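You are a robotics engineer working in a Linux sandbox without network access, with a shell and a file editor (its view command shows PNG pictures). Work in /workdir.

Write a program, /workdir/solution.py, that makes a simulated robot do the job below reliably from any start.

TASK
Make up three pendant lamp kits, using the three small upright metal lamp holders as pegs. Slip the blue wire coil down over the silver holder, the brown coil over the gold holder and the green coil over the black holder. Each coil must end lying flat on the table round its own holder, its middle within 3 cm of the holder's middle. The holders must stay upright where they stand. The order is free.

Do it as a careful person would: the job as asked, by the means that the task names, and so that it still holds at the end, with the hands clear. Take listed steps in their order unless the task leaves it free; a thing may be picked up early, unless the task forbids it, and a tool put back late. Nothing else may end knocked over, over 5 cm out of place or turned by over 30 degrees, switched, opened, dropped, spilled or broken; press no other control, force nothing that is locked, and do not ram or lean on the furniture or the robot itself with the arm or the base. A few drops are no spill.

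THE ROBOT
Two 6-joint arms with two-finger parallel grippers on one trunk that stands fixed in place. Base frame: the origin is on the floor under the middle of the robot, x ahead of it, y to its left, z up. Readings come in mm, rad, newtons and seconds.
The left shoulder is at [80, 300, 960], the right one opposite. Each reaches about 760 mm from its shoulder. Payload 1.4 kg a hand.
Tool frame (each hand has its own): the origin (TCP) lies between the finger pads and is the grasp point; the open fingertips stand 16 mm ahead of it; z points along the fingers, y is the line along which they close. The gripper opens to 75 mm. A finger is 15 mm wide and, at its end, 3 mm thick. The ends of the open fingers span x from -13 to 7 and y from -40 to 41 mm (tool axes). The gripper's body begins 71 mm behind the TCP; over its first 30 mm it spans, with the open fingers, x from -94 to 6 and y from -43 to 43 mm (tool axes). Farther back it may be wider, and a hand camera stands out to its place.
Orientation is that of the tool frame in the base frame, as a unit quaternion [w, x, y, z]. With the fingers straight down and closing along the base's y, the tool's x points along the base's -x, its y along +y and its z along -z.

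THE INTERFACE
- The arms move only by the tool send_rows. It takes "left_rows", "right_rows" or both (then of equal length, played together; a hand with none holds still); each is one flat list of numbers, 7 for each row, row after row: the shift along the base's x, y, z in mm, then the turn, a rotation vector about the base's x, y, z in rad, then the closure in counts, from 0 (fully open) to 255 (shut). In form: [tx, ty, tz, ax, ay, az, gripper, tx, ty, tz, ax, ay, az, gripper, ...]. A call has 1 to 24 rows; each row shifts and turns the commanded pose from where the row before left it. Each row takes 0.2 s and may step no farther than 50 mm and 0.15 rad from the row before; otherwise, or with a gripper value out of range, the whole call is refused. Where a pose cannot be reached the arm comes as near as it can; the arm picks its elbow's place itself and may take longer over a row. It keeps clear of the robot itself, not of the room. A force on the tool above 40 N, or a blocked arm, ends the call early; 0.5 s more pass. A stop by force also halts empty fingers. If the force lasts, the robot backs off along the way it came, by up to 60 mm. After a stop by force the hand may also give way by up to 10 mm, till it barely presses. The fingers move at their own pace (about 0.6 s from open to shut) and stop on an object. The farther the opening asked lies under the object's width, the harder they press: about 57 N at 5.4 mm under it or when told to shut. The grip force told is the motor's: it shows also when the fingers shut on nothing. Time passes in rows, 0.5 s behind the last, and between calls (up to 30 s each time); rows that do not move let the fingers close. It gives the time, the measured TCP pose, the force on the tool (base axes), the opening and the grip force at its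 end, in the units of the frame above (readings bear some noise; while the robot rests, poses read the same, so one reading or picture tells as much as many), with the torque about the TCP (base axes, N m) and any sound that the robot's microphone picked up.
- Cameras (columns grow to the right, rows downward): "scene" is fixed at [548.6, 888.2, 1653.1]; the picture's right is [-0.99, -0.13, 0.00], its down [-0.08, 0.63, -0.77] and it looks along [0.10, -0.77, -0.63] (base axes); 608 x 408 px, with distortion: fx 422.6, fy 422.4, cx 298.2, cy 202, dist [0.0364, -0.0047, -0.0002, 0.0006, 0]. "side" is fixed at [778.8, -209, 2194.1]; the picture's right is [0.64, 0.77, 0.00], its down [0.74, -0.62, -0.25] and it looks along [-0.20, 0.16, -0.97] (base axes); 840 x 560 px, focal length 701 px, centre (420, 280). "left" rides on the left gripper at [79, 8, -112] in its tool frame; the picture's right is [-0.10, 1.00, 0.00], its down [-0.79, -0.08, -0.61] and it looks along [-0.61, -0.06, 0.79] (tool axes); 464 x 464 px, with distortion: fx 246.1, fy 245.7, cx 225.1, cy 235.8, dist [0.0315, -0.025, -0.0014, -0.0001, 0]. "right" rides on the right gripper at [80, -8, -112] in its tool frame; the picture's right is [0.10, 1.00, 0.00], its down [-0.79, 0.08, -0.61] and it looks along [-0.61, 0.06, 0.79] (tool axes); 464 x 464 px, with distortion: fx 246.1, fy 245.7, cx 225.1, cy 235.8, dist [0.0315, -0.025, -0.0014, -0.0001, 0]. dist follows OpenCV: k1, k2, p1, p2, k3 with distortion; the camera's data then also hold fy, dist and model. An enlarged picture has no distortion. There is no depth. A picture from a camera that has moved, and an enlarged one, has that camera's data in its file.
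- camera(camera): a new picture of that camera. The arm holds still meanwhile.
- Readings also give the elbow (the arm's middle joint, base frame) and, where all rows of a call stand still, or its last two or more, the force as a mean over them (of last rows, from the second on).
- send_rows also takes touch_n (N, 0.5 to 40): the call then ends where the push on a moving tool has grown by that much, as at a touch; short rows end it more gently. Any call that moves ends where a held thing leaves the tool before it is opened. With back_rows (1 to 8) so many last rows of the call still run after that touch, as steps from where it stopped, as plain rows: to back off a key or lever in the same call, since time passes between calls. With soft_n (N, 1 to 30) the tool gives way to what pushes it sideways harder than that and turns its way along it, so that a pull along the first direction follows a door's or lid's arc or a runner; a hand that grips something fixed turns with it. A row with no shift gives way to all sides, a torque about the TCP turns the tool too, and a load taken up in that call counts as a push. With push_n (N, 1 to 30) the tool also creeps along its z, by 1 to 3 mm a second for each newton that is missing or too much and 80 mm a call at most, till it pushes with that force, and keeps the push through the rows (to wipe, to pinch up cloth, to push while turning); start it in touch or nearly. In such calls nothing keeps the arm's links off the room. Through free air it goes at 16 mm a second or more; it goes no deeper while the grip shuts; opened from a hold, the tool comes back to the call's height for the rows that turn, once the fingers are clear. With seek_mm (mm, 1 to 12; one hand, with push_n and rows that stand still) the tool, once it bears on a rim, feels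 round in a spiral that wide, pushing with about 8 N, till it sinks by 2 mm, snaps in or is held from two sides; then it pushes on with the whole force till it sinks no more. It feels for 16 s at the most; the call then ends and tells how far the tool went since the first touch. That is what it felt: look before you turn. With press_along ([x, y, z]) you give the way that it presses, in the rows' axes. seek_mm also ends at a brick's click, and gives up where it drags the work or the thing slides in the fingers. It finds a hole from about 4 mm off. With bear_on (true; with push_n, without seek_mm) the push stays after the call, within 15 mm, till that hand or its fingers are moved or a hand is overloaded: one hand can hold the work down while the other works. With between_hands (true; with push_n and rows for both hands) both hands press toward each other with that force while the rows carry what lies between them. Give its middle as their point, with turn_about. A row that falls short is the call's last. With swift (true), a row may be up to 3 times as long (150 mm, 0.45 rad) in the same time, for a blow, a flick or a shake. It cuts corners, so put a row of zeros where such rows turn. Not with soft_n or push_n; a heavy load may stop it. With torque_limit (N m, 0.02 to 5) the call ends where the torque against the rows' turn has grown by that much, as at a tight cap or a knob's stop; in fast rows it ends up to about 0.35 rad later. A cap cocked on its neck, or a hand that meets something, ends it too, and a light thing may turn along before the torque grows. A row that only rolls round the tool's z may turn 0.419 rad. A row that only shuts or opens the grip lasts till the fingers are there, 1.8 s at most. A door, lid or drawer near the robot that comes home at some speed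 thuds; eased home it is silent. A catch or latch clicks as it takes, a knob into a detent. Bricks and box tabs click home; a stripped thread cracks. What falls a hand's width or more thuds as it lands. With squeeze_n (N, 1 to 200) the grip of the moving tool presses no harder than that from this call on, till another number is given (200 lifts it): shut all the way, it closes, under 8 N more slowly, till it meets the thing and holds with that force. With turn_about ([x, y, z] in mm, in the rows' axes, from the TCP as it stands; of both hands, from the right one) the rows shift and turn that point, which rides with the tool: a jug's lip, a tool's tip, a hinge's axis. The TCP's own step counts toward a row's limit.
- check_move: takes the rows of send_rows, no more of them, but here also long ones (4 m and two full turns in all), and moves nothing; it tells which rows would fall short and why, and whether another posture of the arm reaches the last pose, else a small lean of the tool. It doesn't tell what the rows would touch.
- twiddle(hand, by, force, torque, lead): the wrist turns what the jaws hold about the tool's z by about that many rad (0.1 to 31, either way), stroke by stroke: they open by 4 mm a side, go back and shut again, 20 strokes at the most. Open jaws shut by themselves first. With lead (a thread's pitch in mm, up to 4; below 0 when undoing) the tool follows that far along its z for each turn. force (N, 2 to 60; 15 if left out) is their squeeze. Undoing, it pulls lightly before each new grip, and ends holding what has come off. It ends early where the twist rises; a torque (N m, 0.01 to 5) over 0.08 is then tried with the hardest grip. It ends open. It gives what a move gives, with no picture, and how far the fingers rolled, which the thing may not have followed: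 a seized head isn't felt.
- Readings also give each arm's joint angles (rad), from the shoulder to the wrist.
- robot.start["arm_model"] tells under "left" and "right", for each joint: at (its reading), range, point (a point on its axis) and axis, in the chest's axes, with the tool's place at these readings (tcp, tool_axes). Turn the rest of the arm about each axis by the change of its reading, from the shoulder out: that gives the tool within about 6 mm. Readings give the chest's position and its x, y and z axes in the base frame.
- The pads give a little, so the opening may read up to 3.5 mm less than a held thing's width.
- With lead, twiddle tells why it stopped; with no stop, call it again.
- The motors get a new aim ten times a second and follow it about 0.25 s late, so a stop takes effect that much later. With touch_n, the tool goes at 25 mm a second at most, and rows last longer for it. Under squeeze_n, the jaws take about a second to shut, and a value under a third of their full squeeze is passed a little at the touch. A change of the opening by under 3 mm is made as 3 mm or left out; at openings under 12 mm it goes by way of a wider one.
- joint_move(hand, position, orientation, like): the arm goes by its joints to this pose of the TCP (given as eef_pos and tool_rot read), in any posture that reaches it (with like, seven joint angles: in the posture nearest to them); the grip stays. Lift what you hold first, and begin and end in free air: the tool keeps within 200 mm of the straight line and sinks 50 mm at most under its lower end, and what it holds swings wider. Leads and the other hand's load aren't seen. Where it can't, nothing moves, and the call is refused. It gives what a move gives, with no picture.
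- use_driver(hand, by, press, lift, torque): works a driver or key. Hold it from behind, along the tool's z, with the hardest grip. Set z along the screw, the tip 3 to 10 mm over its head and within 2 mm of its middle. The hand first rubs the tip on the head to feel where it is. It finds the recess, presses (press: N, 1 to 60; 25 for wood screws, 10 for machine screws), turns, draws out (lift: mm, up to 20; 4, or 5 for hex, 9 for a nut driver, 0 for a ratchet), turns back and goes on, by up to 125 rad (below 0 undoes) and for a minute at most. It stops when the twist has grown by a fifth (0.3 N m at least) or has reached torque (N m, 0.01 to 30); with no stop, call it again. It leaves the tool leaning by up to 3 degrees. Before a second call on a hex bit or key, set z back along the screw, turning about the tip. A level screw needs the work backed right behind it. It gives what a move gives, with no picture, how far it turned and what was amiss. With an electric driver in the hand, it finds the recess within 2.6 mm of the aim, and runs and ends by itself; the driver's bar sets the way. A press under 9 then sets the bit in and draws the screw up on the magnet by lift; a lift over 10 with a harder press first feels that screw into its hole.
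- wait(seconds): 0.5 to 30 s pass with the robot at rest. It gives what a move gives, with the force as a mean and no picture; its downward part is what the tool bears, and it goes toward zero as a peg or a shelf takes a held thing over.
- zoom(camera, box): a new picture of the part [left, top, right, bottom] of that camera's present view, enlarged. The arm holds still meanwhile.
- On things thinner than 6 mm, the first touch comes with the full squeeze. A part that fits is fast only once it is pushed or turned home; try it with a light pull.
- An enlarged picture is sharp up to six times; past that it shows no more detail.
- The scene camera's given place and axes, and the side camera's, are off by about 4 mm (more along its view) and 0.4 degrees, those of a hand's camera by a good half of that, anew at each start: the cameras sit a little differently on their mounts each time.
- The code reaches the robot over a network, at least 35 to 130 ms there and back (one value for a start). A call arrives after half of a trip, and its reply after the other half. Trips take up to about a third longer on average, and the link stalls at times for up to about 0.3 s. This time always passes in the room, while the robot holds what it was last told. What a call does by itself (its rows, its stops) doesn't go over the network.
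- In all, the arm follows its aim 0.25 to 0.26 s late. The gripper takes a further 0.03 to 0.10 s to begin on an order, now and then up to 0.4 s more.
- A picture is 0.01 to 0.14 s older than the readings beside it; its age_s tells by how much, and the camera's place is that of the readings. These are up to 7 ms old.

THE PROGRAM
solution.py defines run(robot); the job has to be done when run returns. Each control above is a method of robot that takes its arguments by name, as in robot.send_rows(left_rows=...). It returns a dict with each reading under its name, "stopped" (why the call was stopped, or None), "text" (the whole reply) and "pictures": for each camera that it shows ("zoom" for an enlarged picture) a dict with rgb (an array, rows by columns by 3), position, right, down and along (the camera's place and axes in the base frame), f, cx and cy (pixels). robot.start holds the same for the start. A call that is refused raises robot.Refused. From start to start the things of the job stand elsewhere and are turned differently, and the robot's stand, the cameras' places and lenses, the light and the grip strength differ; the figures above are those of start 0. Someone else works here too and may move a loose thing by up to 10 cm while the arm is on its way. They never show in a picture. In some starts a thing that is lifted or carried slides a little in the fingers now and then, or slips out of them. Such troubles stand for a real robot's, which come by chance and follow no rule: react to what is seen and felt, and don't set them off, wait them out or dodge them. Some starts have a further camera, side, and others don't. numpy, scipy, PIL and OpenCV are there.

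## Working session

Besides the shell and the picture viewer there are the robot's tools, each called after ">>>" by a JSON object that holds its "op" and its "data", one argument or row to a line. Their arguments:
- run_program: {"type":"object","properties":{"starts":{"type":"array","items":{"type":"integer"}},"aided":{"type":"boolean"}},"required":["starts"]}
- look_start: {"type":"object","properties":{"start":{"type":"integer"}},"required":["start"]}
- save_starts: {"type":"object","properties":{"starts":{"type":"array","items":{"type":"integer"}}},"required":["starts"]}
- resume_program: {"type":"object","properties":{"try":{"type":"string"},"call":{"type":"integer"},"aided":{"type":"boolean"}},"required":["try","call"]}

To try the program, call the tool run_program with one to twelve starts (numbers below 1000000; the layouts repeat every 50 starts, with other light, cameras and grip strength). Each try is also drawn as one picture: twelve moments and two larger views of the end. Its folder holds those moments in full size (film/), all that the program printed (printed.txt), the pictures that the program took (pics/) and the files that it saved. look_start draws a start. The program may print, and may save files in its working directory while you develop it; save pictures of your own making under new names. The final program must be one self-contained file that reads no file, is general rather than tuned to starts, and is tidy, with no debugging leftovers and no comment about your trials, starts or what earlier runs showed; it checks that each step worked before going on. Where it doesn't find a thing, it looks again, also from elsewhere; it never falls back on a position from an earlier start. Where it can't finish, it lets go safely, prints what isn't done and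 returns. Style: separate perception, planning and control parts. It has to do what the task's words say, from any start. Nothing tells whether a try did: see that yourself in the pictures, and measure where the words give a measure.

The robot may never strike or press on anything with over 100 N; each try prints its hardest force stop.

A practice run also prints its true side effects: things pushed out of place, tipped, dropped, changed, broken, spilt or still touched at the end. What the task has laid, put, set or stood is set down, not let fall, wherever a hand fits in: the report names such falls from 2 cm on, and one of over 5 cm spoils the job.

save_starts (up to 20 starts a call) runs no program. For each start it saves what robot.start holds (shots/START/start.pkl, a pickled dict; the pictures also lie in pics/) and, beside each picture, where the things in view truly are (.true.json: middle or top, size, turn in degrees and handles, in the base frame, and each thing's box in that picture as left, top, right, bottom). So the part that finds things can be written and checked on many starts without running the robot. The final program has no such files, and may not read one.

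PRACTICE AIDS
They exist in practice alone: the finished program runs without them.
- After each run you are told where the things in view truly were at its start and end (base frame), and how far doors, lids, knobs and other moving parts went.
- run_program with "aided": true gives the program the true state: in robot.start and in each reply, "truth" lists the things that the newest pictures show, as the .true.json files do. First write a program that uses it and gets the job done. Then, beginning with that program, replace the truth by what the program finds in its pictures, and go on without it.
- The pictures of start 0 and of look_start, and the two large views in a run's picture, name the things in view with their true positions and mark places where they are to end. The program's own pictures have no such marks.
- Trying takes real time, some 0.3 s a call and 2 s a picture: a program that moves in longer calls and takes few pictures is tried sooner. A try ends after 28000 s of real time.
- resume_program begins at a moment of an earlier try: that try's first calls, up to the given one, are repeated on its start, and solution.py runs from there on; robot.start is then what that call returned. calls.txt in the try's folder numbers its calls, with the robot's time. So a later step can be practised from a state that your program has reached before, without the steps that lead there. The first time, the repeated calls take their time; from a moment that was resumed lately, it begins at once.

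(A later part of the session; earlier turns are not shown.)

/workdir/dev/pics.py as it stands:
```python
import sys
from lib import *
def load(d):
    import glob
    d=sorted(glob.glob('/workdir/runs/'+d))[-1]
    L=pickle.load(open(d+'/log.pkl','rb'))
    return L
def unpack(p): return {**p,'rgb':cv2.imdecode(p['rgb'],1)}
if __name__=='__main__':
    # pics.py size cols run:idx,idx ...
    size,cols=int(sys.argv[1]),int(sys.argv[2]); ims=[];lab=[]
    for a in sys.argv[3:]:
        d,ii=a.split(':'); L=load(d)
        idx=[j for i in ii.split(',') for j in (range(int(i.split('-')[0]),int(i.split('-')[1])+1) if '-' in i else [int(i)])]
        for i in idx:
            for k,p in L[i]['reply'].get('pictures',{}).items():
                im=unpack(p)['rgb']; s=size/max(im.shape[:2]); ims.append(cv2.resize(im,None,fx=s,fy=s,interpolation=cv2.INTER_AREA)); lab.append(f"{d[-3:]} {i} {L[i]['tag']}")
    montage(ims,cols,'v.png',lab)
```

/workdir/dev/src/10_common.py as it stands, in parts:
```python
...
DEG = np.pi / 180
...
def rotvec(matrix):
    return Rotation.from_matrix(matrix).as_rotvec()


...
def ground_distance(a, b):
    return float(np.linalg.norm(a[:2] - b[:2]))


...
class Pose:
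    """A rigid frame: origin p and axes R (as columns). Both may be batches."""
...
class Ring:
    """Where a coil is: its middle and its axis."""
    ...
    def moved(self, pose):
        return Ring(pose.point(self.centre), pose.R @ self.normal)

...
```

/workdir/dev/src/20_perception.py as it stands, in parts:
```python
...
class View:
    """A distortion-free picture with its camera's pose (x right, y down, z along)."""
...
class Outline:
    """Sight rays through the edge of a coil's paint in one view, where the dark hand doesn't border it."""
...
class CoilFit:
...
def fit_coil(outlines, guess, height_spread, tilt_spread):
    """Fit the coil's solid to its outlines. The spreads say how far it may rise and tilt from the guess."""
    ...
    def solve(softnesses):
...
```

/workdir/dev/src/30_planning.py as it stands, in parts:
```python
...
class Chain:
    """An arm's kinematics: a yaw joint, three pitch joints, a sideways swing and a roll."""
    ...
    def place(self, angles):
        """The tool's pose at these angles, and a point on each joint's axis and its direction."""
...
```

```bash
cd /workdir/dev; python3 t26.py '00[789]*' '01*'; cat > t27.py <<'E'
import pickle,numpy as np
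np.set_printoptions(precision=1,suppress=True,linewidth=220)
X=pickle.load(open('/tmp/calls.pkl','rb')); print(len(X),X[0]['lo'],X[0]['hi'])
f=lambda x:f"{x['run']} {x['i']} {x['tag']} n{x['n']} sl {x['sl']:.0f} cmd {x['a_c1']} lead(before) {x['a_c1']-x['a_r0']} lead(after) {x['a_c1']-x['a_r1']} dcmd {np.linalg.norm(x['c1'][0]-x['c0'][0]):.0f} lead {np.linalg.norm(x['c1'][0]-x['r1'][0]):.0f}"
for x in X:
    if x['stop'] and 'blocked' in x['stop']: print(f(x))
print()
ok=[x for x in X if not x['stop']]
for j in range(6):
    x=max(ok,key=lambda x:abs(x['a_c1']-x['a_r1'])[j]); print(j,f(x))
print()
for x in sorted(ok,key=lambda x:x['sl'])[:8]: print(f(x))
E
python3 t27.py
```

```text
2985 [-173.  -178.     5.7  -74.2  -88.  -118. ] [148.   28.  161.2 101.8  88.  118. ]
/007_start8 117 hook_on n1 sl 7 cmd [ 25.7 -28.8  19.   34.8   1.6 -63.3] lead(before) [ 0.2 -4.  -0.7 -6.2 -1.7 -1.1] lead(after) [ 0.1 -4.  -1.7 -8.7 -1.8 -1.6] dcmd 11 lead 95
010_start57 98 hook_on n1 sl 33 cmd [-21.7 -43.1  41.3  36.9  -7.6  87.9] lead(before) [ 0.3 -3.8 -1.4 -5.6  0.1  0.9] lead(after) [ 0.4 -4.4 -2.1 -9.4 -0.   1.3] dcmd 3 lead 100
010_start57 105 hook_on n1 sl 45 cmd [-22.9 -44.3  48.2  32.6  -6.   86.8] lead(before) [-0.3 -4.1  0.3 -1.   0.3  0.1] lead(after) [-0.4 -4.5 -0.1 -4.9  0.5  0.4] dcmd 3 lead 68
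010_start57 132 hook_on n1 sl 46 cmd [-22.8 -44.9  48.8  30.9  -6.1  87.3] lead(before) [-0.2 -3.8 -0.9 -2.6  0.8  0.4] lead(after) [-0.1 -4.2 -1.3 -6.   0.5  0.8] dcmd 5 lead 79
011_start58 204 lift n10 sl 32 cmd [ 21.2 -36.5  40.8  12.   12.  -74.3] lead(before) [-0.  -4.1 -5.3 -1.6 -0.3 -1.5] lead(after) [-0.1 -3.8 -2.5 -8.1 -0.4 -2.1] dcmd 116 lead 100
011_start58 206 lift n1 sl 29 cmd [ 21.3 -36.9  38.9  20.8  11.9 -73.2] lead(before) [ 0.  -3.7  0.2 -0.8 -0.5 -0.5] lead(after) [ 0.  -4.5 -0.4 -7.  -0.7 -1.5] dcmd 14 lead 85
011_start58 255 lift n9 sl 83 cmd [ 18.4 -45.4  66.1  -3.5 -11.   83.6] lead(before) [  0.2 -13.2  23.5 -25.2   5.5   4.1] lead(after) [  0.1 -13.1  27.3 -33.7   6.1   5.2] dcmd 105 lead 67
011_start58 276 hook_on n3 sl 29 cmd [ 19.7 -37.6  38.7  27.1 -17.2  80.9] lead(before) [ 2.7 -4.6 -0.5  3.1 -0.9  1.7] lead(after) [ 0.2 -4.9  0.1 -5.3 -0.1  1.8] dcmd 31 lead 78
011_start58 291 lower n5 sl 45 cmd [ 16.8 -37.7  48.4  14.7  -6.3  74.5] lead(before) [ 0.1 -0.2  2.6 -6.3  0.1 -1.1] lead(after) [-0.1 -2.   0.7 -6.   0.4 -0.5] dcmd 26 lead 41
011_start58 292 lift n9 sl 34 cmd [ 16.9 -39.5  41.8  19.6  -6.7  75.5] lead(before) [-0.  -3.8 -5.9 -1.1  0.   0.6] lead(after) [ 0.  -4.3 -1.1 -9.5  0.4  1.6] dcmd 98 lead 98
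011_start58 293 put_down n15 sl 99 cmd [ 13.3 -59.9  72.2  13.3  -6.8  72.3] lead(before) [ -3.5 -24.7  29.3 -15.8   0.3  -1.6] lead(after) [-0.1 -4.8  1.  -7.9  0.5  1. ] dcmd 119 lead 71

0 011_start58 223 take n1 sl 146 cmd [-29.  -96.8  88.2  97.    4.4  -4.9] lead(before) [-6.4 -5.4 13.6 -2.5  4.9 -2.6] lead(after) [-6.4 -5.4 13.5 -2.4  4.9 -2.7] dcmd 0 lead 54
1 011_start58 248 hook_on n1 sl 86 cmd [ 18.2 -45.2  67.1  -1.1 -10.1  84. ] lead(before) [  0.2 -11.8  27.5 -28.9   6.3   4.1] lead(after) [  0.2 -11.9  27.7 -29.    6.3   4.4] dcmd 3 lead 41
2 011_start58 305 transit n2 sl 91 cmd [ 21.2 -54.9  69.1  27.6   8.5 -61.2] lead(before) [  6.9  -5.5  25.3 -28.1  -7.8  -4. ] lead(after) [  2.9  -9.1  28.2 -24.6  -8.1   0.3] dcmd 47 lead 47
3 011_start58 251 lower n5 sl 89 cmd [ 18.5 -41.5  68.4  -6.3 -10.1  84.2] lead(before) [  0.5  -8.2  29.  -34.3   6.3   4.6] lead(after) [  0.3  -9.   26.5 -29.7   6.4   4.6] dcmd 32 lead 34
4 011_start58 310 straddle n6 sl 95 cmd [ 23.3 -47.3  70.7  12.2   6.6 -59.4] lead(before) [  4.1   1.5  22.9 -30.9 -10.    1.3] lead(after) [  2.9  -5.4  22.7 -22.6  -9.2   0.8] dcmd 66 lead 45
5 011_start58 236 lift n1 sl 95 cmd [ 23.2 -62.1  70.8  46.2  -7.5  33.6] lead(before) [-0.1 -9.7 14.2 -8.   7.4  5.8] lead(after) [ 0.  -9.5 14.9 -9.7  7.3  5.7] dcmd 6 lead 33

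/007_start2 108 hook_on n1 sl 5 cmd [ 24.6 -28.4  15.5  50.9  15.  -82.4] lead(before) [-0.3  0.2 -3.3 -2.1  0.8 -1.3] lead(after) [-0.3 -1.5 -2.1 -4.9  0.4 -1.2] dcmd 12 lead 52
/007_start2 109 hook_on n1 sl 5 cmd [ 24.6 -28.9  15.7  50.5  15.1 -82.4] lead(before) [-0.3 -2.  -1.8 -5.2  0.4 -1.3] lead(after) [-0.3 -1.7 -1.6 -5.4  0.2 -0.8] dcmd 5 lead 52
/007_start2 107 hook_on n4 sl 5 cmd [ 24.7 -29.3  16.2  49.   14.7 -82.3] lead(before) [ -3.8  15.3 -35.6  14.6   5.2  -8.7] lead(after) [-0.3 -0.7 -2.6 -4.   0.4 -1.2] dcmd 45 lead 44
/007_start8 115 hook_on n1 sl 6 cmd [ 25.6 -27.   17.4  36.    2.  -63.5] lead(before) [ 0.2  0.1 -4.2 -2.7 -1.4 -0.8] lead(after) [ 0.1 -1.7 -1.6 -5.5 -1.2 -0.9] dcmd 7 lead 55
/007_start8 114 hook_on n9 sl 7 cmd [ 25.5 -27.8  18.4  34.5   2.3 -63.7] lead(before) [  4.2  15.4 -33.7   6.1 -17.1  11.5] lead(after) [ 0.1 -0.7 -3.2 -4.1 -1.1 -1.1] dcmd 44 lead 51
/007_start8 116 hook_on n1 sl 7 cmd [ 25.6 -27.7  18.5  35.2   1.9 -63.2] lead(before) [ 0.1 -2.4 -0.6 -6.4 -1.3 -0.6] lead(after) [ 0.2 -2.9 -1.2 -5.8 -1.5 -1. ] dcmd 3 lead 67
007_start13 146 hook_on n1 sl 7 cmd [ 18.2 -30.9  19.5  50.4   7.8 -76.9] lead(before) [-0.5  0.6 -4.9 -2.5 -0.8 -1.6] lead(after) [-0.3 -0.1 -4.2 -3.4 -0.8 -1.1] dcmd 7 lead 48
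007_start13 145 hook_on n4 sl 8 cmd [ 18.4 -31.7  20.4  49.1   7.9 -76.6] lead(before) [ -1.5  17.  -37.2  13.8  -0.9  -1.6] lead(after) [-0.4 -0.2 -3.9 -3.8 -0.7 -1.3] dcmd 45 lead 49
```

```bash
cd /workdir/dev; cat > t28.py <<'E'
exec(open('t27.py').read().split('for x in X:')[0])
bad=set(); ok=[]
for x in X:
    if x['stop'] and 'blocked' in x['stop']: bad.add(x['run'])
    if not x['stop'] and x['run'] not in bad: ok.append(x)
for j in (1,2,3):
  print('joint',j)
  for x in sorted(ok,key=lambda x:-abs(x['a_c1']-x['a_r1'])[j])[:7]: print(f(x),'moved',x['r1'][0]-x['r0'][0])
print('lead')
for x in sorted(ok,key=lambda x:-np.linalg.norm(x['c1'][0]-x['r1'][0]))[:6]: print(f(x),'moved',x['r1'][0]-x['r0'][0])
E
python3 t28.py | cut -c1-250; python3 - <<'E'
import sys; sys.path.insert(0,'/workdir/dev')
from pics import *
L=load('011_start58'); print(L[0]['reply']['arm_model']['right'].keys()); 
for i in (196-2,197,200,201,204,205,206,207): print(i,L[i]['reply'].get('time'),L[i]['reply'].get('right_joint angles'),L[i]['reply'].get('right_wrist_force'),L[i]['reply'].get('right_ft_torque'))
E
```

```text
2985 [-173.  -178.     5.7  -74.2  -88.  -118. ] [148.   28.  161.2 101.8  88.  118. ]
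joint 1
010_start63 23 straddle n1 sl 119 cmd [ -4.1 -60.7  79.4  66.5   8.3 -36.6] lead(before) [-1.1  6.3  3.9 -6.8  5.9 -1.6] lead(after) [-0.7  6.5  3.7 -6.6  5.  -1.3] dcmd 4 lead 58 moved [ 0.  -0.1  0. ]
010_start63 22 straddle n1 sl 118 cmd [ -3.8 -60.7  79.1  67.4   6.9 -36.2] lead(before) [-1.   6.3  3.8 -6.2  4.5 -1.2] lead(after) [-0.9  6.3  3.6 -6.   4.5 -1.2] dcmd 7 lead 56 moved [ 0.2 -0.8 -0.5]
011_start57 111 straddle n1 sl 131 cmd [ -3.5 -64.6  83.4  64.7 -18.5  57.8] lead(before) [-0.4  6.   3.2 -4.3 -3.6  1.1] lead(after) [-0.3  6.1  3.  -4.1 -3.7  1.2] dcmd 2 lead 51 moved [-0.1 -0.1 -0.5]
011_start57 110 straddle n1 sl 130 cmd [ -3.5 -64.6  83.1  65.2 -17.7  57.6] lead(before) [-0.4  5.8  3.3 -4.3 -2.8  0.8] lead(after) [-0.4  6.   2.9 -3.9 -2.8  0.9] dcmd 6 lead 51 moved [ 0.  -0.1 -0.4]
010_start60 31 straddle n1 sl 176 cmd [-21.1 -74.2  97.6  65.4  -6.1  59.5] lead(before) [ 1.3  5.3  4.2 -7.2 -6.2  1.4] lead(after) [ 1.1  5.6  4.  -6.9 -5.8  1.3] dcmd 4 lead 49 moved [0.3 0.1 0.1]
010_start63 21 straddle n1 sl 117 cmd [ -3.5 -61.4  78.6  68.4   5.4 -35.8] lead(before) [-0.5  5.3  3.9 -5.8  2.5 -0.6] lead(after) [-0.7  5.5  3.3 -5.2  3.1 -0.8] dcmd 17 lead 49 moved [ 0.1 -0.1 -1. ]
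011_start57 109 straddle n1 sl 128 cmd [ -3.5 -65.1  82.5  66.  -16.9  57.4] lead(before) [-0.8  5.4  3.  -3.7 -1.3  0.6] lead(after) [-0.4  5.4  2.7 -3.5 -2.   0.6] dcmd 15 lead 46 moved [-0.2 -0.2 -1.1]
joint 2
010_start60 30 straddle n1 sl 176 cmd [-21.4 -74.2  97.6  66.2  -4.8  59.2] lead(before) [ 1.1  5.4  4.5 -6.6 -5.   1.2] lead(after) [ 1.   5.3  4.2 -6.4 -4.9  1.1] dcmd 5 lead 48 moved [-0.3  0.3 -1.8]
007_start13 146 hook_on n1 sl 7 cmd [ 18.2 -30.9  19.5  50.4   7.8 -76.9] lead(before) [-0.5  0.6 -4.9 -2.5 -0.8 -1.6] lead(after) [-0.3 -0.1 -4.2 -3.4 -0.8 -1.1] dcmd 7 lead 48 moved [-0.4 -3.1 -5.8]
010_start60 31 straddle n1 sl 176 cmd [-21.1 -74.2  97.6  65.4  -6.1  59.5] lead(before) [ 1.3  5.3  4.2 -7.2 -6.2  1.4] lead(after) [ 1.1  5.6  4.  -6.9 -5.8  1.3] dcmd 4 lead 49 moved [0.3 0.1 0.1]
010_start60 29 straddle n1 sl 174 cmd [-21.7 -74.6  97.1  67.4  -3.4  58.8] lead(before) [ 0.5  5.2  4.5 -6.1 -3.2  0.7] lead(after) [ 0.7  5.1  4.  -5.4 -3.6  0.8] dcmd 14 lead 45 moved [-0.2  0.  -2.7]
007_start13 145 hook_on n4 sl 8 cmd [ 18.4 -31.7  20.4  49.1   7.9 -76.6] lead(before) [ -1.5  17.  -37.2  13.8  -0.9  -1.6] lead(after) [-0.4 -0.2 -3.9 -3.8 -0.7 -1.3] dcmd 45 lead 49 moved [48.5  3.   6. ]
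011_start51 76 hook_on n5 sl 100 cmd [ -9.2 -64.5  72.4  43.5 -12.5  83.4] lead(before) [  5.9  10.6 -20.5   8.1  -9.9  12. ] lead(after) [-0.  -0.6 -3.9 -2.3 -0.1  1.6] dcmd 49 lead 45 moved [47.1 13.1 -4.4]
010_start63 23 straddle n1 sl 119 cmd [ -4.1 -60.7  79.4  66.5   8.3 -36.6] lead(before) [-1.1  6.3  3.9 -6.8  5.9 -1.6] lead(after) [-0.7  6.5  3.7 -6.6  5.  -1.3] dcmd 4 lead 58 moved [ 0.  -0.1  0. ]
joint 3
008_start18 116 approach n2 sl 61 cmd [ 16.2 -46.1  56.4  11.2  16.5 -86.2] lead(before) [-1.5  0.3 -3.9 -8.7  2.6 -4.1] lead(after) [-0.2 -1.1 -2.2 -7.1  0.5 -1.4] dcmd 13 lead 61 moved [12.7 -5.1  5.8]
/008_start2 220 lower n5 sl 46 cmd [ 24.5 -39.5  48.9  18.1  18.6 -84.1] lead(before) [ -0.4  -0.5   2.7 -11.7   0.6  -1.5] lead(after) [-0.2 -1.7 -0.2 -7.1  0.2 -1.4] dcmd 30 lead 51 moved [  1.9   0.3 -20.9]
010_start60 31 straddle n1 sl 176 cmd [-21.1 -74.2  97.6  65.4  -6.1  59.5] lead(before) [ 1.3  5.3  4.2 -7.2 -6.2  1.4] lead(after) [ 1.1  5.6  4.  -6.9 -5.8  1.3] dcmd 4 lead 49 moved [0.3 0.1 0.1]
008_start18 117 approach n1 sl 61 cmd [ 16.1 -45.1  56.4  10.2  17.  -86.4] lead(before) [-0.4  0.  -2.1 -8.1  0.9 -1.5] lead(after) [-0.2 -1.2 -2.2 -6.9  0.4 -1.6] dcmd 9 lead 63 moved [  2.3   0.  -10.4]
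008_start18 115 approach n24 sl 64 cmd [ 17.5 -47.6  57.5  13.1  14.8 -83.9] lead(before) [-25.6   2.8   6.1 -53.2   8.7 -66.5] lead(after) [-0.3 -1.2 -2.7 -6.9  0.9 -1.7] dcmd 313 lead 66 moved [ 259.9 -145.9   28.7]
011_start58 192 approach n21 sl 63 cmd [ 25.3 -46.3  57.4   6.9   8.  -72.1] lead(before) [ -7.3   5.8   2.1 -47.8  -9.2 -43.7] lead(after) [-0.3 -1.1 -1.8 -6.9 -0.1 -1.8] dcmd 189 lead 57 moved [173.9 -40.1  28.1]
011_start63 92 hook_on n1 sl 35 cmd [ 13.7 -37.9  42.3  31.1  -5.1  94.1] lead(before) [ 0.  -2.1  0.8 -7.3 -0.   0.3] lead(after) [-0.  -2.   0.3 -6.8  0.   0.3] dcmd 3 lead 47 moved [ 0.   0.1 -0.8]
lead
010_start63 148 lift n1 sl 31 cmd [ 18.6 -36.1  39.7  18.5   6.9 -95.9] lead(before) [-0.2 -4.2 -2.4 -5.   0.7 -0.7] lead(after) [-0.2 -3.9 -1.8 -5.6  0.6 -0.8] dcmd 7 lead 85 moved [ 0.7 -0.2  5.6]
010_start63 147 lift n10 sl 31 cmd [ 18.7 -35.4  39.7  18.1   6.5 -95.9] lead(before) [-0.  -4.2 -5.2 -1.5 -0.1 -0.7] lead(after) [-0.1 -3.5 -2.3 -5.5  0.3 -0.7] dcmd 117 lead 83 moved [ 0.3  0.5 16.7]
010_start63 122 lift n10 sl 34 cmd [ 14.3 -39.2  42.1  26.8   6.  -97.7] lead(before) [-0.  -3.8 -5.7 -0.9 -0.1 -0.6] lead(after) [-0.2 -3.1 -3.5 -4.1  0.1 -0.6] dcmd 118 lead 81 moved [-0.6  2.2 14.4]
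010_start63 123 lift n1 sl 33 cmd [ 14.1 -39.7  41.1  28.1   6.1 -97.6] lead(before) [-0.4 -3.6 -4.5 -2.8  0.2 -0.5] lead(after) [-0.3 -2.9 -3.5 -4.1  0.1 -0.5] dcmd 9 lead 79 moved [ 0.4 -1.5 10.8]
011_start61 114 lift n9 sl 31 cmd [ 27.6 -41.3  40.2  33.2  18.1 -80.9] lead(before) [-0.  -3.3 -6.6 -0.3 -0.  -1.3] lead(after) [ 0.  -3.  -2.8 -5.   0.  -1.4] dcmd 95 lead 75 moved [-0.3 -0.4 17.7]
010_start63 153 hook_on n2 sl 51 cmd [ 14.5 -43.   51.3  17.6  11.3 -98.1] lead(before) [-2.3 -4.5  1.5 -7.2  2.4 -1.8] lead(after) [-0.3 -3.5 -1.1 -6.   0.7 -1. ] dcmd 19 lead 75 moved [  0.  -19.3  -4.6]
dict_keys(['at', 'range', 'point', 'axis', 'slides', 'tcp', 'tool_axes'])
194 254.2 [0.44, 0.806, 0.0, 1.281, -0.024, 1.421, -1.239] [-5.7, -1.8, -2.6] [0.06, 0.12, -0.02]
197 256.9 [0.377, 0.974, 0.0, 0.991, 0.117, 1.358, -1.262] [-13.5, -4.9, -6.5] [0.07, 0.03, -0.07]
200 260.0 [0.37, 1.0, 0.0, 1.047, -0.007, 1.358, -1.272] [-5.4, -1.3, 1.5] [-0.01, 0.36, -0.03]
201 261.3 [0.37, 1.004, 0.0, 1.047, -0.005, 1.356, -1.272] [-9.0, -3.0, 4.5] [0.02, 0.28, -0.07]
204 265.6 [0.372, 1.0, 0.0, 0.997, 0.11, 1.354, -1.258] [-2.4, -1.1, 0.2] [-0.05, 0.43, 0.02]
205 267.9 [0.374, 0.993, 0.0, 0.911, 0.14, 1.354, -1.271] [7.0, 2.8, -6.7] [0.1, 0.09, 0.0]
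206 269.4 [0.372, 1.005, 0.0, 0.929, 0.243, 1.351, -1.251] [-4.6, -2.2, 0.9] [-0.02, 0.41, -0.01]
207 274.8 [0.607, 0.237, 0.0, 2.077, -0.253, 1.51, -1.152] [8.9, 5.9, -5.1] [-0.06, 0.24, 0.13]
```

```bash
cd /workdir/dev; cat > t29.py <<'E'
exec(open('t27.py').read().split('for x in X:')[0])
bad=set(); ok=[]
for x in X:
    if x['stop'] and 'blocked' in x['stop']: bad.add(x['run'])
    if not x['stop'] and x['run'] not in bad: ok.append(x)
ld=lambda x:np.linalg.norm(x['c1'][0]-x['r1'][0])
for x in sorted(ok,key=lambda x:-ld(x))[:32]: print(x['run'],x['i'],x['tag'],x['n'],'lead',x['c1'][0]-x['r1'][0],f'{ld(x):.0f}','jl',(x['a_c1']-x['a_r1'])[1:4],'dcmd',x['c1'][0]-x['c0'][0],'moved',x['r1'][0]-x['r0'][0])
E
python3 t29.py | cut -c1-250; sed -n '/^\[ 9[0-9]/p' ../runs/010_start57/trace.txt | grep -v 'fit\|holder 6' | cut -c1-200
```

```text
2985 [-173.  -178.     5.7  -74.2  -88.  -118. ] [148.   28.  161.2 101.8  88.  118. ]
010_start63 148 lift 1 lead [14.2  4.2 83.3] 85 jl [-3.9 -1.8 -5.6] dcmd [-0.9 -0.7  7.3] moved [ 0.7 -0.2  5.6]
010_start63 147 lift 10 lead [15.8  4.7 81.6] 83 jl [-3.5 -2.3 -5.5] dcmd [ 18.3   6.5 115.5] moved [ 0.3  0.5 16.7]
010_start63 122 lift 10 lead [19.7  2.4 78.3] 81 jl [-3.1 -3.5 -4.1] dcmd [ 21.3  10.7 116. ] moved [-0.6  2.2 14.4]
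010_start63 123 lift 1 lead [18.9  1.8 76.5] 79 jl [-2.9 -3.5 -4.1] dcmd [-0.4 -2.1  9. ] moved [ 0.4 -1.5 10.8]
011_start61 114 lift 9 lead [19.2 10.1 72.1] 75 jl [-3.  -2.8 -5. ] dcmd [15.8  9.4 93.2] moved [-0.3 -0.4 17.7]
010_start63 153 hook_on 2 lead [16.1  3.  72.7] 75 jl [-3.5 -1.1 -6. ] dcmd [  1.7 -18.3  -2.1] moved [  0.  -19.3  -4.6]
011_start61 115 lift 1 lead [18.2  9.5 71.6] 74 jl [-3.1 -2.4 -5.2] dcmd [-0.4 -0.   6.8] moved [0.6 0.6 7.3]
010_start56 137 lift 1 lead [19.9  1.4 70.4] 73 jl [-3.4 -1.9 -5.2] dcmd [-1.6 -0.7  5.3] moved [-1.  -0.5  5.1]
010_start56 136 lift 9 lead [20.4  1.6 70.2] 73 jl [-3.2 -2.2 -5. ] dcmd [17.5  2.8 91.1] moved [ 1.4  0.8 19.3]
011_start64 42 lift 1 lead [20.8  3.3 69.9] 73 jl [-3.3 -2.5 -4.8] dcmd [-1.7 -0.1  5.9] moved [-1.5 -0.1  4.4]
011_start63 99 lift 10 lead [17.7  3.9 70.3] 73 jl [-3.2 -1.8 -5.3] dcmd [ 23.2   7.2 110.1] moved [ 1.3  1.5 21.4]
010_start63 149 hook_on 3 lead [12.9  2.5 70.6] 72 jl [-3.7 -1.  -5.2] dcmd [-15.6 -22.8  -3.6] moved [-14.3 -21.    9.1]
010_start63 150 hook_on 1 lead [14.4  2.  70.2] 72 jl [-3.5 -1.2 -5.2] dcmd [-2.6 -1.8 -5. ] moved [-4.2 -1.3 -4.6]
011_start64 41 lift 9 lead [21.   3.4 68.3] 72 jl [-3.2 -2.4 -4.8] dcmd [19.6  3.1 90.9] moved [ 1.5  0.1 18.6]
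010_start56 89 lift 1 lead [19.7  8.3 68. ] 71 jl [-3.4 -2.2 -4.7] dcmd [-1.4 -1.2  5.5] moved [-1.4 -1.3  3.1]
010_start57 97 hook_on 1 lead [18.9 -3.7 68.5] 71 jl [-3.7 -1.2 -5.6] dcmd [0.5 0.4 2.9] moved [-0.1  0.7  0.2]
/007_start2 114 hook_on 1 lead [18.5  6.4 67.8] 71 jl [-3.3 -1.1 -6.2] dcmd [-0.9 -0.8 10.3] moved [-1.4 -1.8  4.6]
011_start57 72 lift 10 lead [16.9 -6.3 67.8] 70 jl [-2.9 -1.9 -5.5] dcmd [ 21.9 -10.8 111.4] moved [ 2.  -1.7 26.4]
010_start57 93 lift 10 lead [16.8 -7.4 67.6] 70 jl [-3.  -1.9 -5.4] dcmd [ 22.3  -6.7 106. ] moved [ 1.6  0.7 23.4]
/007_start2 115 hook_on 1 lead [18.7  6.4 67.2] 70 jl [-2.9 -1.6 -6.1] dcmd [0.5 0.8 6.6] moved [0.3 0.8 7.2]
010_start56 88 lift 9 lead [19.7  8.2 65.6] 69 jl [-3.2 -2.2 -4.5] dcmd [15.6  9.9 90.2] moved [ 1.2  1.3 18.5]
010_start60 120 lift 9 lead [18.5  1.5 66.1] 69 jl [-3.2 -2.  -5. ] dcmd [20.8 -1.8 93.4] moved [ 1.4 -0.7 19.8]
011_start64 83 lift 9 lead [19.1 -2.9 65.6] 68 jl [-3.  -2.1 -4.9] dcmd [20.5 -2.5 92.3] moved [ 2.1  0.1 22.6]
010_start57 96 hook_on 1 lead [18.4 -3.4 65.8] 68 jl [-3.6 -1.  -5.5] dcmd [0.6 0.4 3. ] moved [ 0.2 -0.1  0.1]
011_start62 115 lift 9 lead [22.1  7.5 63.9] 68 jl [-3.  -2.4 -4.5] dcmd [21.5  8.6 99.9] moved [ 0.6 -0.7 18.3]
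011_start62 116 lift 1 lead [21.4  7.8 64. ] 68 jl [-3.2 -1.8 -5.1] dcmd [-1.   0.4  6. ] moved [-0.4  0.1  5.9]
/007_start8 116 hook_on 1 lead [15.5  4.8 65.5] 67 jl [-2.9 -1.2 -5.8] dcmd [-0.3 -0.2  2.6] moved [ -0.3  -0.1 -10. ]
011_start63 101 hook_on 1 lead [16.   8.5 64.7] 67 jl [-3.3 -1.3 -5.2] dcmd [-2.6  1.6 -0.2] moved [-2.4  1.2 -1.8]
011_start57 73 hook_on 3 lead [17.2 -1.8 64.7] 67 jl [-3.6 -0.7 -5.4] dcmd [-13.1  21.3  -3.8] moved [-13.4  16.8  -0.7]
011_start57 86 hook_on 3 lead [17.1 -1.3 64.7] 67 jl [-3.9 -0.4 -5.5] dcmd [-12.7  23.   -4.7] moved [-15.2  17.3  -7.1]
010_start60 167 hook_on 2 lead [16.9  5.  64.5] 67 jl [-3.9 -0.3 -5.8] dcmd [-8.1 -6.2 -1.5] moved [-7.7 -3.9 -6.7]
011_start64 86 hook_on 1 lead [18.2 -6.5 64. ] 67 jl [-3.6 -0.7 -6. ] dcmd [ 0.4 -0.9  2.7] moved [ 0.6 -0.2  1.3]
[ 90 121.3]     lower 4 off [ 9.7 -2.4 17.5] lag [-0.  -0.3 -1.  -2.   0.6  0.3] trim [-0.   1.   0.6 -0.2 -0.1 -0.1]
[ 92 121.3] track* ring [726.9  43.6 945.1] tilt 44 h 2 err [2.9 9.6 2.1] dt -1 holder [734.  55.] RELERR [-0.1  2.6] shift [  8.2   4.3 -11.9] skew [ 2.1  2.9 -1.2] grip [18.7  6.1 11.1] 0.01 gap 22.
[ 93 125.2]     lift 6 off [ 1.6  0.7 -2.4] lag [ 0.   0.5 -0.4 -0.1  0.2  0.1] trim [0. 0. 0. 0. 0. 0.]
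[ 94 126.4]     hook_on 3 off [ 4.1 -3.5  1.4] lag [-0.3  1.1 -1.7 -0.   0.6 -0.3] trim [0. 0. 0. 0. 0. 0.]
[ 95 127.1]     hook_on 1 off [-1.1 -0.2 -3.5] lag [-0.2  0.3  0.   0.2  0.5 -0.2] trim [ 0.2 -0.8  1.4  0.  -0.5  0.3]
[ 96 127.9]     hook_on 1 off [-0.9 -0.3 -3.4] lag [-0.   0.2  0.2  0.1 -0.1  0.4] trim [ 0.4 -1.   1.4 -0.1 -0.9  0.4]
[ 97 128.6]     hook_on 1 off [-1.   0.4 -3.2] lag [ 0.1  0.1  0.3  0.1 -0.3  0. ] trim [ 0.4 -1.2  1.2 -0.2 -0.8  0.1]
[ 98 129.9] STOP/SOUND stopped in row 1 (left hand): the arm was blocked; the commanded pose is now the measured one []
[ 98 129.9] hook_on SETBACK stopped in row 1 (left hand): the arm was blocked; the commanded pose 
[ 99 132.2]     lift 6 off [18.8 -6.5 34.8] lag [ 0.2 -0.  -3.7 -2.7 -0.2  0.5] trim [0. 0. 0. 0. 0. 0.]
```

```bash
cd /workdir/dev; cat > t30.py <<'E'
from pics import *
import glob
# per track: height error of dead reckoning since the coil lay on the table, and of the scene camera's size cue
R=[]
for d in sys.argv[1:]:
  for dd in sorted(glob.glob('../runs/'+d)):
    L=load(dd.split('/')[-1]); st=L[0]['reply']; out=[]
    for i,e in enumerate(L):
        if e['tag']=='close' and L[i-1]['tag']!='close':
            n=[k for k in e['kw']][0].split('_')[0]; h=e['state']['hands'][n]; s0=h['pose'][0]-h['read'][0]; k0=h['pose'][1]@h['read'][1].T; out.append('\n   ')
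            j=max(j for j in range(i) if L[j]['tag']=='sight_coil' and L[j]['kw'].get('camera')=='scene'); z=L[j]
            col=min(e['state']['coils'],key=lambda c:abs(ground_distance(e['state']['coils'][c][0],h['pose'][0])-65)); ring=Ring(*e['state']['coils'][col])
            v=View(unpack(z['reply']['pictures']['zoom']),Pose(*z['state']['cams']['scene']))
            f=fit_coil([Outline(v,col,ring)],ring,100.,3*DEG); b0=f.ring.centre[2]-894.5; out.append(f'{col[:2]} lying {b0:.0f} |')
        if e['call']=='zoom' and e['tag']=='track' and e['kw']['camera']=='scene':
            k=next(k for k in range(i,len(L)) if L[k]['tag']!='track'); h=L[k]['state']['hands'][n]
            if h['hold'] is None: continue
            ring=Ring(*h['hold']).moved(Pose(*h['pose']))
            tr=[o for x in L[i-1:k] for o in x['reply'].get('truth',[]) if o['name']=='wire coil' and ground_distance(np.array(o['centre']),ring.centre)<50]
            if not tr: continue
            tz=tr[0]['centre'][2]-.5
            dead=Ring(*h['hold']).moved(Pose(h['read'][0]+s0,k0@h['read'][1]))
            v=View(unpack(e['reply']['pictures']['zoom']),Pose(*e['state']['cams']['scene']))
            f=fit_coil([Outline(v,col,ring)],ring,100.,3*DEG)
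            standing=L[i-2]['tag']=='lower'
            out.append(f"{'*'*standing}d{dead.centre[2]-tz:.0f} s{f.ring.centre[2]-tz:.0f}"+('?' if f.support<.6 else '')+',')
            R.append((dd[-11:],col,standing,ring.tilt/DEG,dead.centre[2]-tz,dead.height-ring.height+ring.centre[2]-tz,f.ring.centre[2]-tz,b0,f.support,np.linalg.norm(h['read'][0][:2]-[80,300 if n=='left' else -300])))
    print(dd[-11:],' '.join(out)[:900],flush=True)
pickle.dump(R,open('/tmp/depth.pkl','wb'))
E
time python3 t30.py '009*' '010*[569]' '010*60' '011*[1234]' | cut -c1-170
```

```text
009_start13 
    bl lying 6 | d0 s-3, d-1 s4, d-0 s1, *d-1 s-0, 
    br lying 9 | d-0 s-4, d8 s1?, d8 s4, *d6 s18, 
    gr lying -9 | d1 s7?, d5 s13, d7 s8?, *d4 s4?, d6 s9?, *d4 s8?,
009_start19 
    bl lying 15 | d3 s9, d16 s7, d13 s4, *d11 s5, 
    gr lying 14 | d1 s12, d-1 s15, d-0 s18, *d-1 s21, 
    br lying 12 | d2 s14, d4 s6, d3 s12, *d2 s14,
/009_start2 
    bl lying 7 | d2 s5, d4 s-0, d5 s5, *d3 s-5, 
    gr lying 5 | d1 s10?, d7 s13, d7 s7, *d6 s13, 
    br lying 16 | 
    br lying 7 | d-1 s13, 
    br lying 0 | d-1 s6, d0 s9, d-1 s10, *d0 s9,
/009_start3 
    br lying 43 | d1 s33, 
    br lying 4 | d2 s34, d3 s22, d3 s14, *d2 s26, 
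    bl lying 16 | d1 s6, d4 s10, d4 s15, *d3 s22, 
    gr lying 7 | d0 s13, d5 s-2, d6 s-0, *d4 s1,
/009_start6 
    bl lying 1 | d2 s16, d11 s7, d10 s16, *d9 s5, 
    gr lying 19 | d-1 s10?, d2 s6?, d3 s6?, *d0 s14?, 
    br lying 11 | d-0 s3?, d0 s-5?, d1 s10?, *d1 s5?,
/009_start8 
    gr lying 4 | d1 s2, d11 s1, d12 s2, *d10 s-4, 
    bl lying -3 | d2 s3, d2 s-4, d2 s-5, *d1 s1, 
    br lying -4 | d2 s3, d8 s7, d9 s5, *d6 s-7,
010_start55 
    bl lying -6 | d0 s-10, d-6 s-6, d-4 s-2, *d-5 s2, d-3 s-0, *d-5 s-5, 
    br lying 3 | d-2 s-6, d5 s-14?, d5 s-45?, d6 s-42?, *d4 s-3?, 
    gr lying 1 | d0 s-5, d4 s2, d3 s-8, d5 s-0, d3 s1?, *d3 s-11?,
010_start56 
    bl lying -11 | d2 s-26?, d11 s6?, d11 s6?, d12 s-3?, *d11 s4?, d13 s2?, d14 s-4?, *d11 s-1?, 
    br lying 3 | d4 s16, d10 s16, d12 s19, *d2 s20, d4 s20, *d1 s20, 
    gr lying 10 | d-1 s11, d2 s3, d3 s6, d4 s4, *d1 s1, d5 s4, *d3 s10,
010_start59 
    bl lying -0 | d0 s-5, d0 s-18, d2 s-11, d1 s-14, *d1 s-12, d1 s-12, *d1 s-8, 
    br lying -6 | d3 s6, d6 s3, d7 s4, d6 s9, d6 s7, *d3 s12, 
    gr lying -3 | d-0 s-4?, d7 s7, d6 s4, d9 s7, *d5 s7,
010_start60 
    bl lying 10 | d0 s-6?, d10 s2, d11 s2, d13 s0, *d10 s-6, 
    gr lying 1 | d-0 s-0?, 
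    gr lying 6 | d0 s-1?, d11 s11, d13 s2, *d12 s3, d15 s1, *d12 s-0, 
    br lying 9 | d2 s10, d10 s-1?, d11 s-25?, *d8 s-28?, d13 s-24?, *d10 s-25?,
011_start51 
    gr lying 8 | d2 s-3, 
    gr lying 33 | 
    bl lying -5 | d1 s-6, d-4 s-1, d-4 s0, *d-4 s-6, 
    br lying 2 | 
    br lying -3 | d3 s3, d4 s-2, d3 s-16?, d1 s4, 
    br lying -3 | d2 s2, 
    br lying 1 | d2 s-10, d10 s9, d2 s-2, d2 s-0, *d6 s1,
011_start54 
    bl lying 2 | d3 s7, d6 s3, d5 s-1, *d5 s-0, 
    gr lying 13 | d1 s8?, d14 s16, d16 s14, *d12 s6, d17 s13, *d14 s8, 
    br lying 2 | d-12 s8, d2 s8, 
    br lying 18 | d4 s15, d-3 s15, d11 s12, d8 s25, *d-1 s3, d9 s19, d6 s17, *d5 s5, d10 s21, *d4 s12,
011_start61 
    gr lying -16 | d-1 s7?, d1 s3, d4 s6?, *d3 s-2?, 
    bl lying 3 | d2 s3, d3 s3, d4 s3, *d3 s4, 
    br lying -0 | d2 s9, d5 s9, d5 s14, *d3 s12, d5 s16, *d2 s13,
011_start62 
    bl lying 4 | d3 s6, d4 s12, d4 s10, *d2 s12, d5 s13, *d2 s12, 
    gr lying 0 | d2 s4, d1 s1, d-0 s-0, *d-2 s2, 
    br lying 7 | d3 s26, d1 s21, d-1 s27, d-1 s30, *d-4 s22, d-1 s12, *d-3 s23,
011_start63 
    bl lying 14 | d2 s12?, d3 s10, d3 s11, *d2 s17, 
    br lying 5 | d-1 s27, 
    br lying 13 | d1 s19, d7 s15, d8 s20, d8 s23, *d5 s8, d9 s20, *d5 s14, 
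    gr lying 10 | 
    gr lying 8 | d1 s6, d7 s2, d8 s5, d7 s6,
011_start64 
    gr lying 6 | d1 s-5?, d7 s11, d8 s10, *d6 s4, d9 s14, *d7 s11, 
    bl lying 4 | d2 s5, d9 s7, d9 s7, *d8 s4, d11 s7, *d8 s-4, 
    br lying 9 | d3 s3, d4 s15, d5 s17, *d1 s11,
real	1m15.245s
user	1m15.183s
sys	0m0.235s
```

```bash
cd /workdir/dev; cat > t31.py <<'E'
from pics import *
import glob
R=[]
for d in sys.argv[1:]:
  for dd in sorted(glob.glob('../runs/'+d)):
    L=load(dd.split('/')[-1]); st=L[0]['reply']; ch={n:Chain(st,n) for n in('left','right')}
    for i,e in enumerate(L):
        if e['tag']=='close' and L[i-1]['tag']!='close':
            n=[k for k in e['kw']][0].split('_')[0]; h=e['state']['hands'][n]; P0=Pose(*h['read']); s0=h['pose'][0]-h['read'][0]; k0=h['pose'][1]@h['read'][1].T; got=False
        if e['call']=='zoom' and e['tag']=='track' and e['kw']['camera']=='scene' and not got:
            k=next(k for k in range(i,len(L)) if L[k]['tag']!='track'); h=L[k]['state']['hands'][n]
            if h['hold'] is None or L[i-2]['tag']!='hook_on': continue
            hold=Ring(*h['hold']); ring=hold.moved(Pose(*h['pose'])); P1=Pose(*h['read'])
            if np.allclose(h['pose'][0]-h['read'][0],s0): continue
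            tr=[o for x in L[i-1:k] for o in x['reply'].get('truth',[]) if o['name']=='wire coil' and ground_distance(np.array(o['centre']),ring.centre)<50]
            if not tr: continue
            got=True
            tz=tr[0]['centre'][2]-.5
            tcp_true_z=h['pose'][0][2]+tz-ring.centre[2]
            piv=lambda P:(lambda r:(r[0].p-r[1],r[2]))(ch[n].place(ch[n].solve(P)[0]))
            R.append(dict(run=dd[-11:],dz=tcp_true_z-(P1.p[2]+s0[2]),k0=rotvec(k0),k1=rotvec(h['pose'][1]@h['read'][1].T),s0=s0,l0=piv(P0),l1=piv(P1),tilt=ring.tilt/DEG,P0=(P0.p,P0.R),P1=(P1.p,P1.R),hold=hold.centre))
pickle.dump(R,open('/tmp/sag.pkl','wb'))
E
python3 t31.py '00[789]*' '01*'; cat > t32.py <<'E'
import pickle,numpy as np
np.set_printoptions(precision=2,suppress=True,linewidth=200)
R=pickle.load(open('/tmp/sag.pkl','rb')); dz=np.array([r['dz'] for r in R]); print(len(R),dz.mean(),dz.std(),np.sort(dz).round(0))
for j in range(6):
    p=np.array([np.cross(r['k0'],r['l1'][0][j]-r['l0'][0][j])[2] for r in R]); A=np.c_[p,np.ones(len(p))]; c=np.linalg.lstsq(A,dz,rcond=None)[0]; print('pivot',j,c,(dz-A@c).std(),(dz-p).mean(),(dz-p).std())
F={'tilt':[r['tilt'] for r in R],'s0z':[r['s0'][2] for r in R],'s0x':[r['s0'][0] for r in R],'reach':[np.linalg.norm(r['l1'][0][0][:2])-np.linalg.norm(r['l0'][0][0][:2]) for r in R]}
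for k,v in F.items():
    A=np.c_[v,np.ones(len(v))]; c=np.linalg.lstsq(A,dz,rcond=None)[0]; print(k,c,(dz-A@c).std())
print(np.mean([r['k0'] for r in R],0)*57.3,np.mean([r['k1'] for r in R],0)*57.3)
E
python3 t32.py
```

```text
Traceback (most recent call last):
  File "/workdir/dev/t31.py", line 10, in <module>
    if e['call']=='zoom' and e['tag']=='track' and e['kw']['camera']=='scene' and not got:
                                                                                      ^^^
NameError: name 'got' is not defined. Did you mean: 'dot'?
Traceback (most recent call last):
  File "/workdir/dev/t32.py", line 3, in <module>
    R=pickle.load(open('/tmp/sag.pkl','rb')); dz=np.array([r['dz'] for r in R]); print(len(R),dz.mean(),dz.std(),np.sort(dz).round(0))
                  ~~~~^^^^^^^^^^^^^^^^^^^^^
FileNotFoundError: [Errno 2] No such file or directory: '/tmp/sag.pkl'
```

```bash
cd /workdir/dev; python3 t31.py '00[89]*' '01*'; python3 t32.py
```

```text
63 -5.819570699659235 6.421931912209578 [-46. -16. -14. -13. -12. -12. -10. -10.  -9.  -9.  -9.  -8.  -8.  -8.  -8.  -8.  -7.  -7.  -7.  -7.  -7.  -7.  -7.  -7.  -6.  -6.  -6.  -6.  -6.  -6.  -6.  -6.  -5.  -5.  -5.  -5.  -5.  -4.  -4.
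  -4.  -4.  -4.  -4.  -3.  -3.  -3.  -3.  -3.  -3.  -2.  -2.  -2.  -2.  -2.  -1.  -1.  -0.   1.   1.   1.   2.   3.   5.]
pivot 0 [ 0.54 -3.3 ] 5.495543915818258 -1.125931456586778 6.200815495008387
pivot 1 [ 0.54 -3.27] 5.489529043419458 -1.1145760869691195 6.170991858357699
pivot 2 [ 0.77 -3.58] 5.508770577854006 -2.8887117979896724 5.600646090339303
pivot 3 [ 0.88 -3.24] 5.477835939486948 -2.87003273228574 5.498560104009659
pivot 4 [ 1.11 -3.42] 5.5451051505335585 -3.6626187979718345 5.554862976997696
pivot 5 [ 1.11 -3.42] 5.5451051505335585 -3.6626187979718345 5.554862976997696
tilt [-0.32  6.24] 6.058577702607294
s0z [ 0.13 -5.53] 6.402621330102774
s0x [ 0.14 -6.02] 6.384956680260007
reach [-0.02 -1.63] 6.250256590258126
[0.1  1.31 0.  ] [0.25 2.   0.15]
```

```bash
cd /workdir/dev; cat > t32.py <<'E'
from pics import *
R=[r for r in pickle.load(open('/tmp/sag.pkl','rb')) if r['dz']>-30]; dz=np.array([r['dz'] for r in R]); print(len(R),dz.mean(),dz.std())
ch=Chain(load('011_start58')[0]['reply'],'left'); print(ch.wrist,ch.link)
for j in range(6):
    p=np.array([np.cross(r['k0'],r['l1'][0][j]-r['l0'][0][j])[2] for r in R]); A=np.c_[p,np.ones(len(p))]; c=np.linalg.lstsq(A,dz,rcond=None)[0]; print('pivot',j,c,(dz-A@c).std(),(dz-p).mean(),(dz-p).std(),(dz-p).min(),(dz-p).max())
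for L in (0,100,190,250,300,400):
    w=np.array([44,0,L]); p=np.array([np.cross(r['k0'],(r['P1'][1]-r['P0'][1])@w)[2] for r in R]); print(L,(dz-p).mean(),(dz-p).std(),(dz-p).min(),(dz-p).max())
E
python3 t32.py
```

```text
62 -5.177543207050812 3.9922217252431156
[ -44.02    0.   -166.33] 74.02735000000007
pivot 0 [ 0.48 -2.96] 2.655529680080464 -0.5420428049468737 4.1942747393906625 -13.1145255193893 8.121231276559175
pivot 1 [ 0.49 -2.92] 2.6253068527500267 -0.5276273281826547 4.122049878026818 -12.75373007803054 8.09480028720815
pivot 2 [ 0.7  -3.15] 2.6011492007277277 -2.279357002274278 2.91211675174727 -10.530677780052196 5.964134203613234
pivot 3 [ 0.89 -2.54] 2.0265944291556606 -2.2222203751369123 2.0695838848736074 -8.388954468509555 2.4219340307590427
pivot 4 [ 1.14 -2.7 ] 2.158883762045978 -3.01389918716798 2.200329251206483 -9.832431328108651 1.4696475306906573
pivot 5 [ 1.14 -2.7 ] 2.158883762045978 -3.01389918716798 2.200329251206483 -9.832431328108651 1.4696475306906573
0 -4.893712755139723 3.7504757081778104 -13.515529853843312 2.91427558374508
100 -3.7631692422376646 2.657962239147133 -11.218955008623356 1.182242939485453
190 -2.7456800806258124 2.1251037663656773 -9.338178968907567 1.5778418501511045
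250 -2.067353972884578 2.189046011450964 -8.08432827576371 3.1322293541815753
300 -1.502082216433549 2.495744348830564 -7.039452698143825 4.60765217302801
400 -0.3715387035314911 3.520514339923523 -6.243039222870554 9.207977818164519
```

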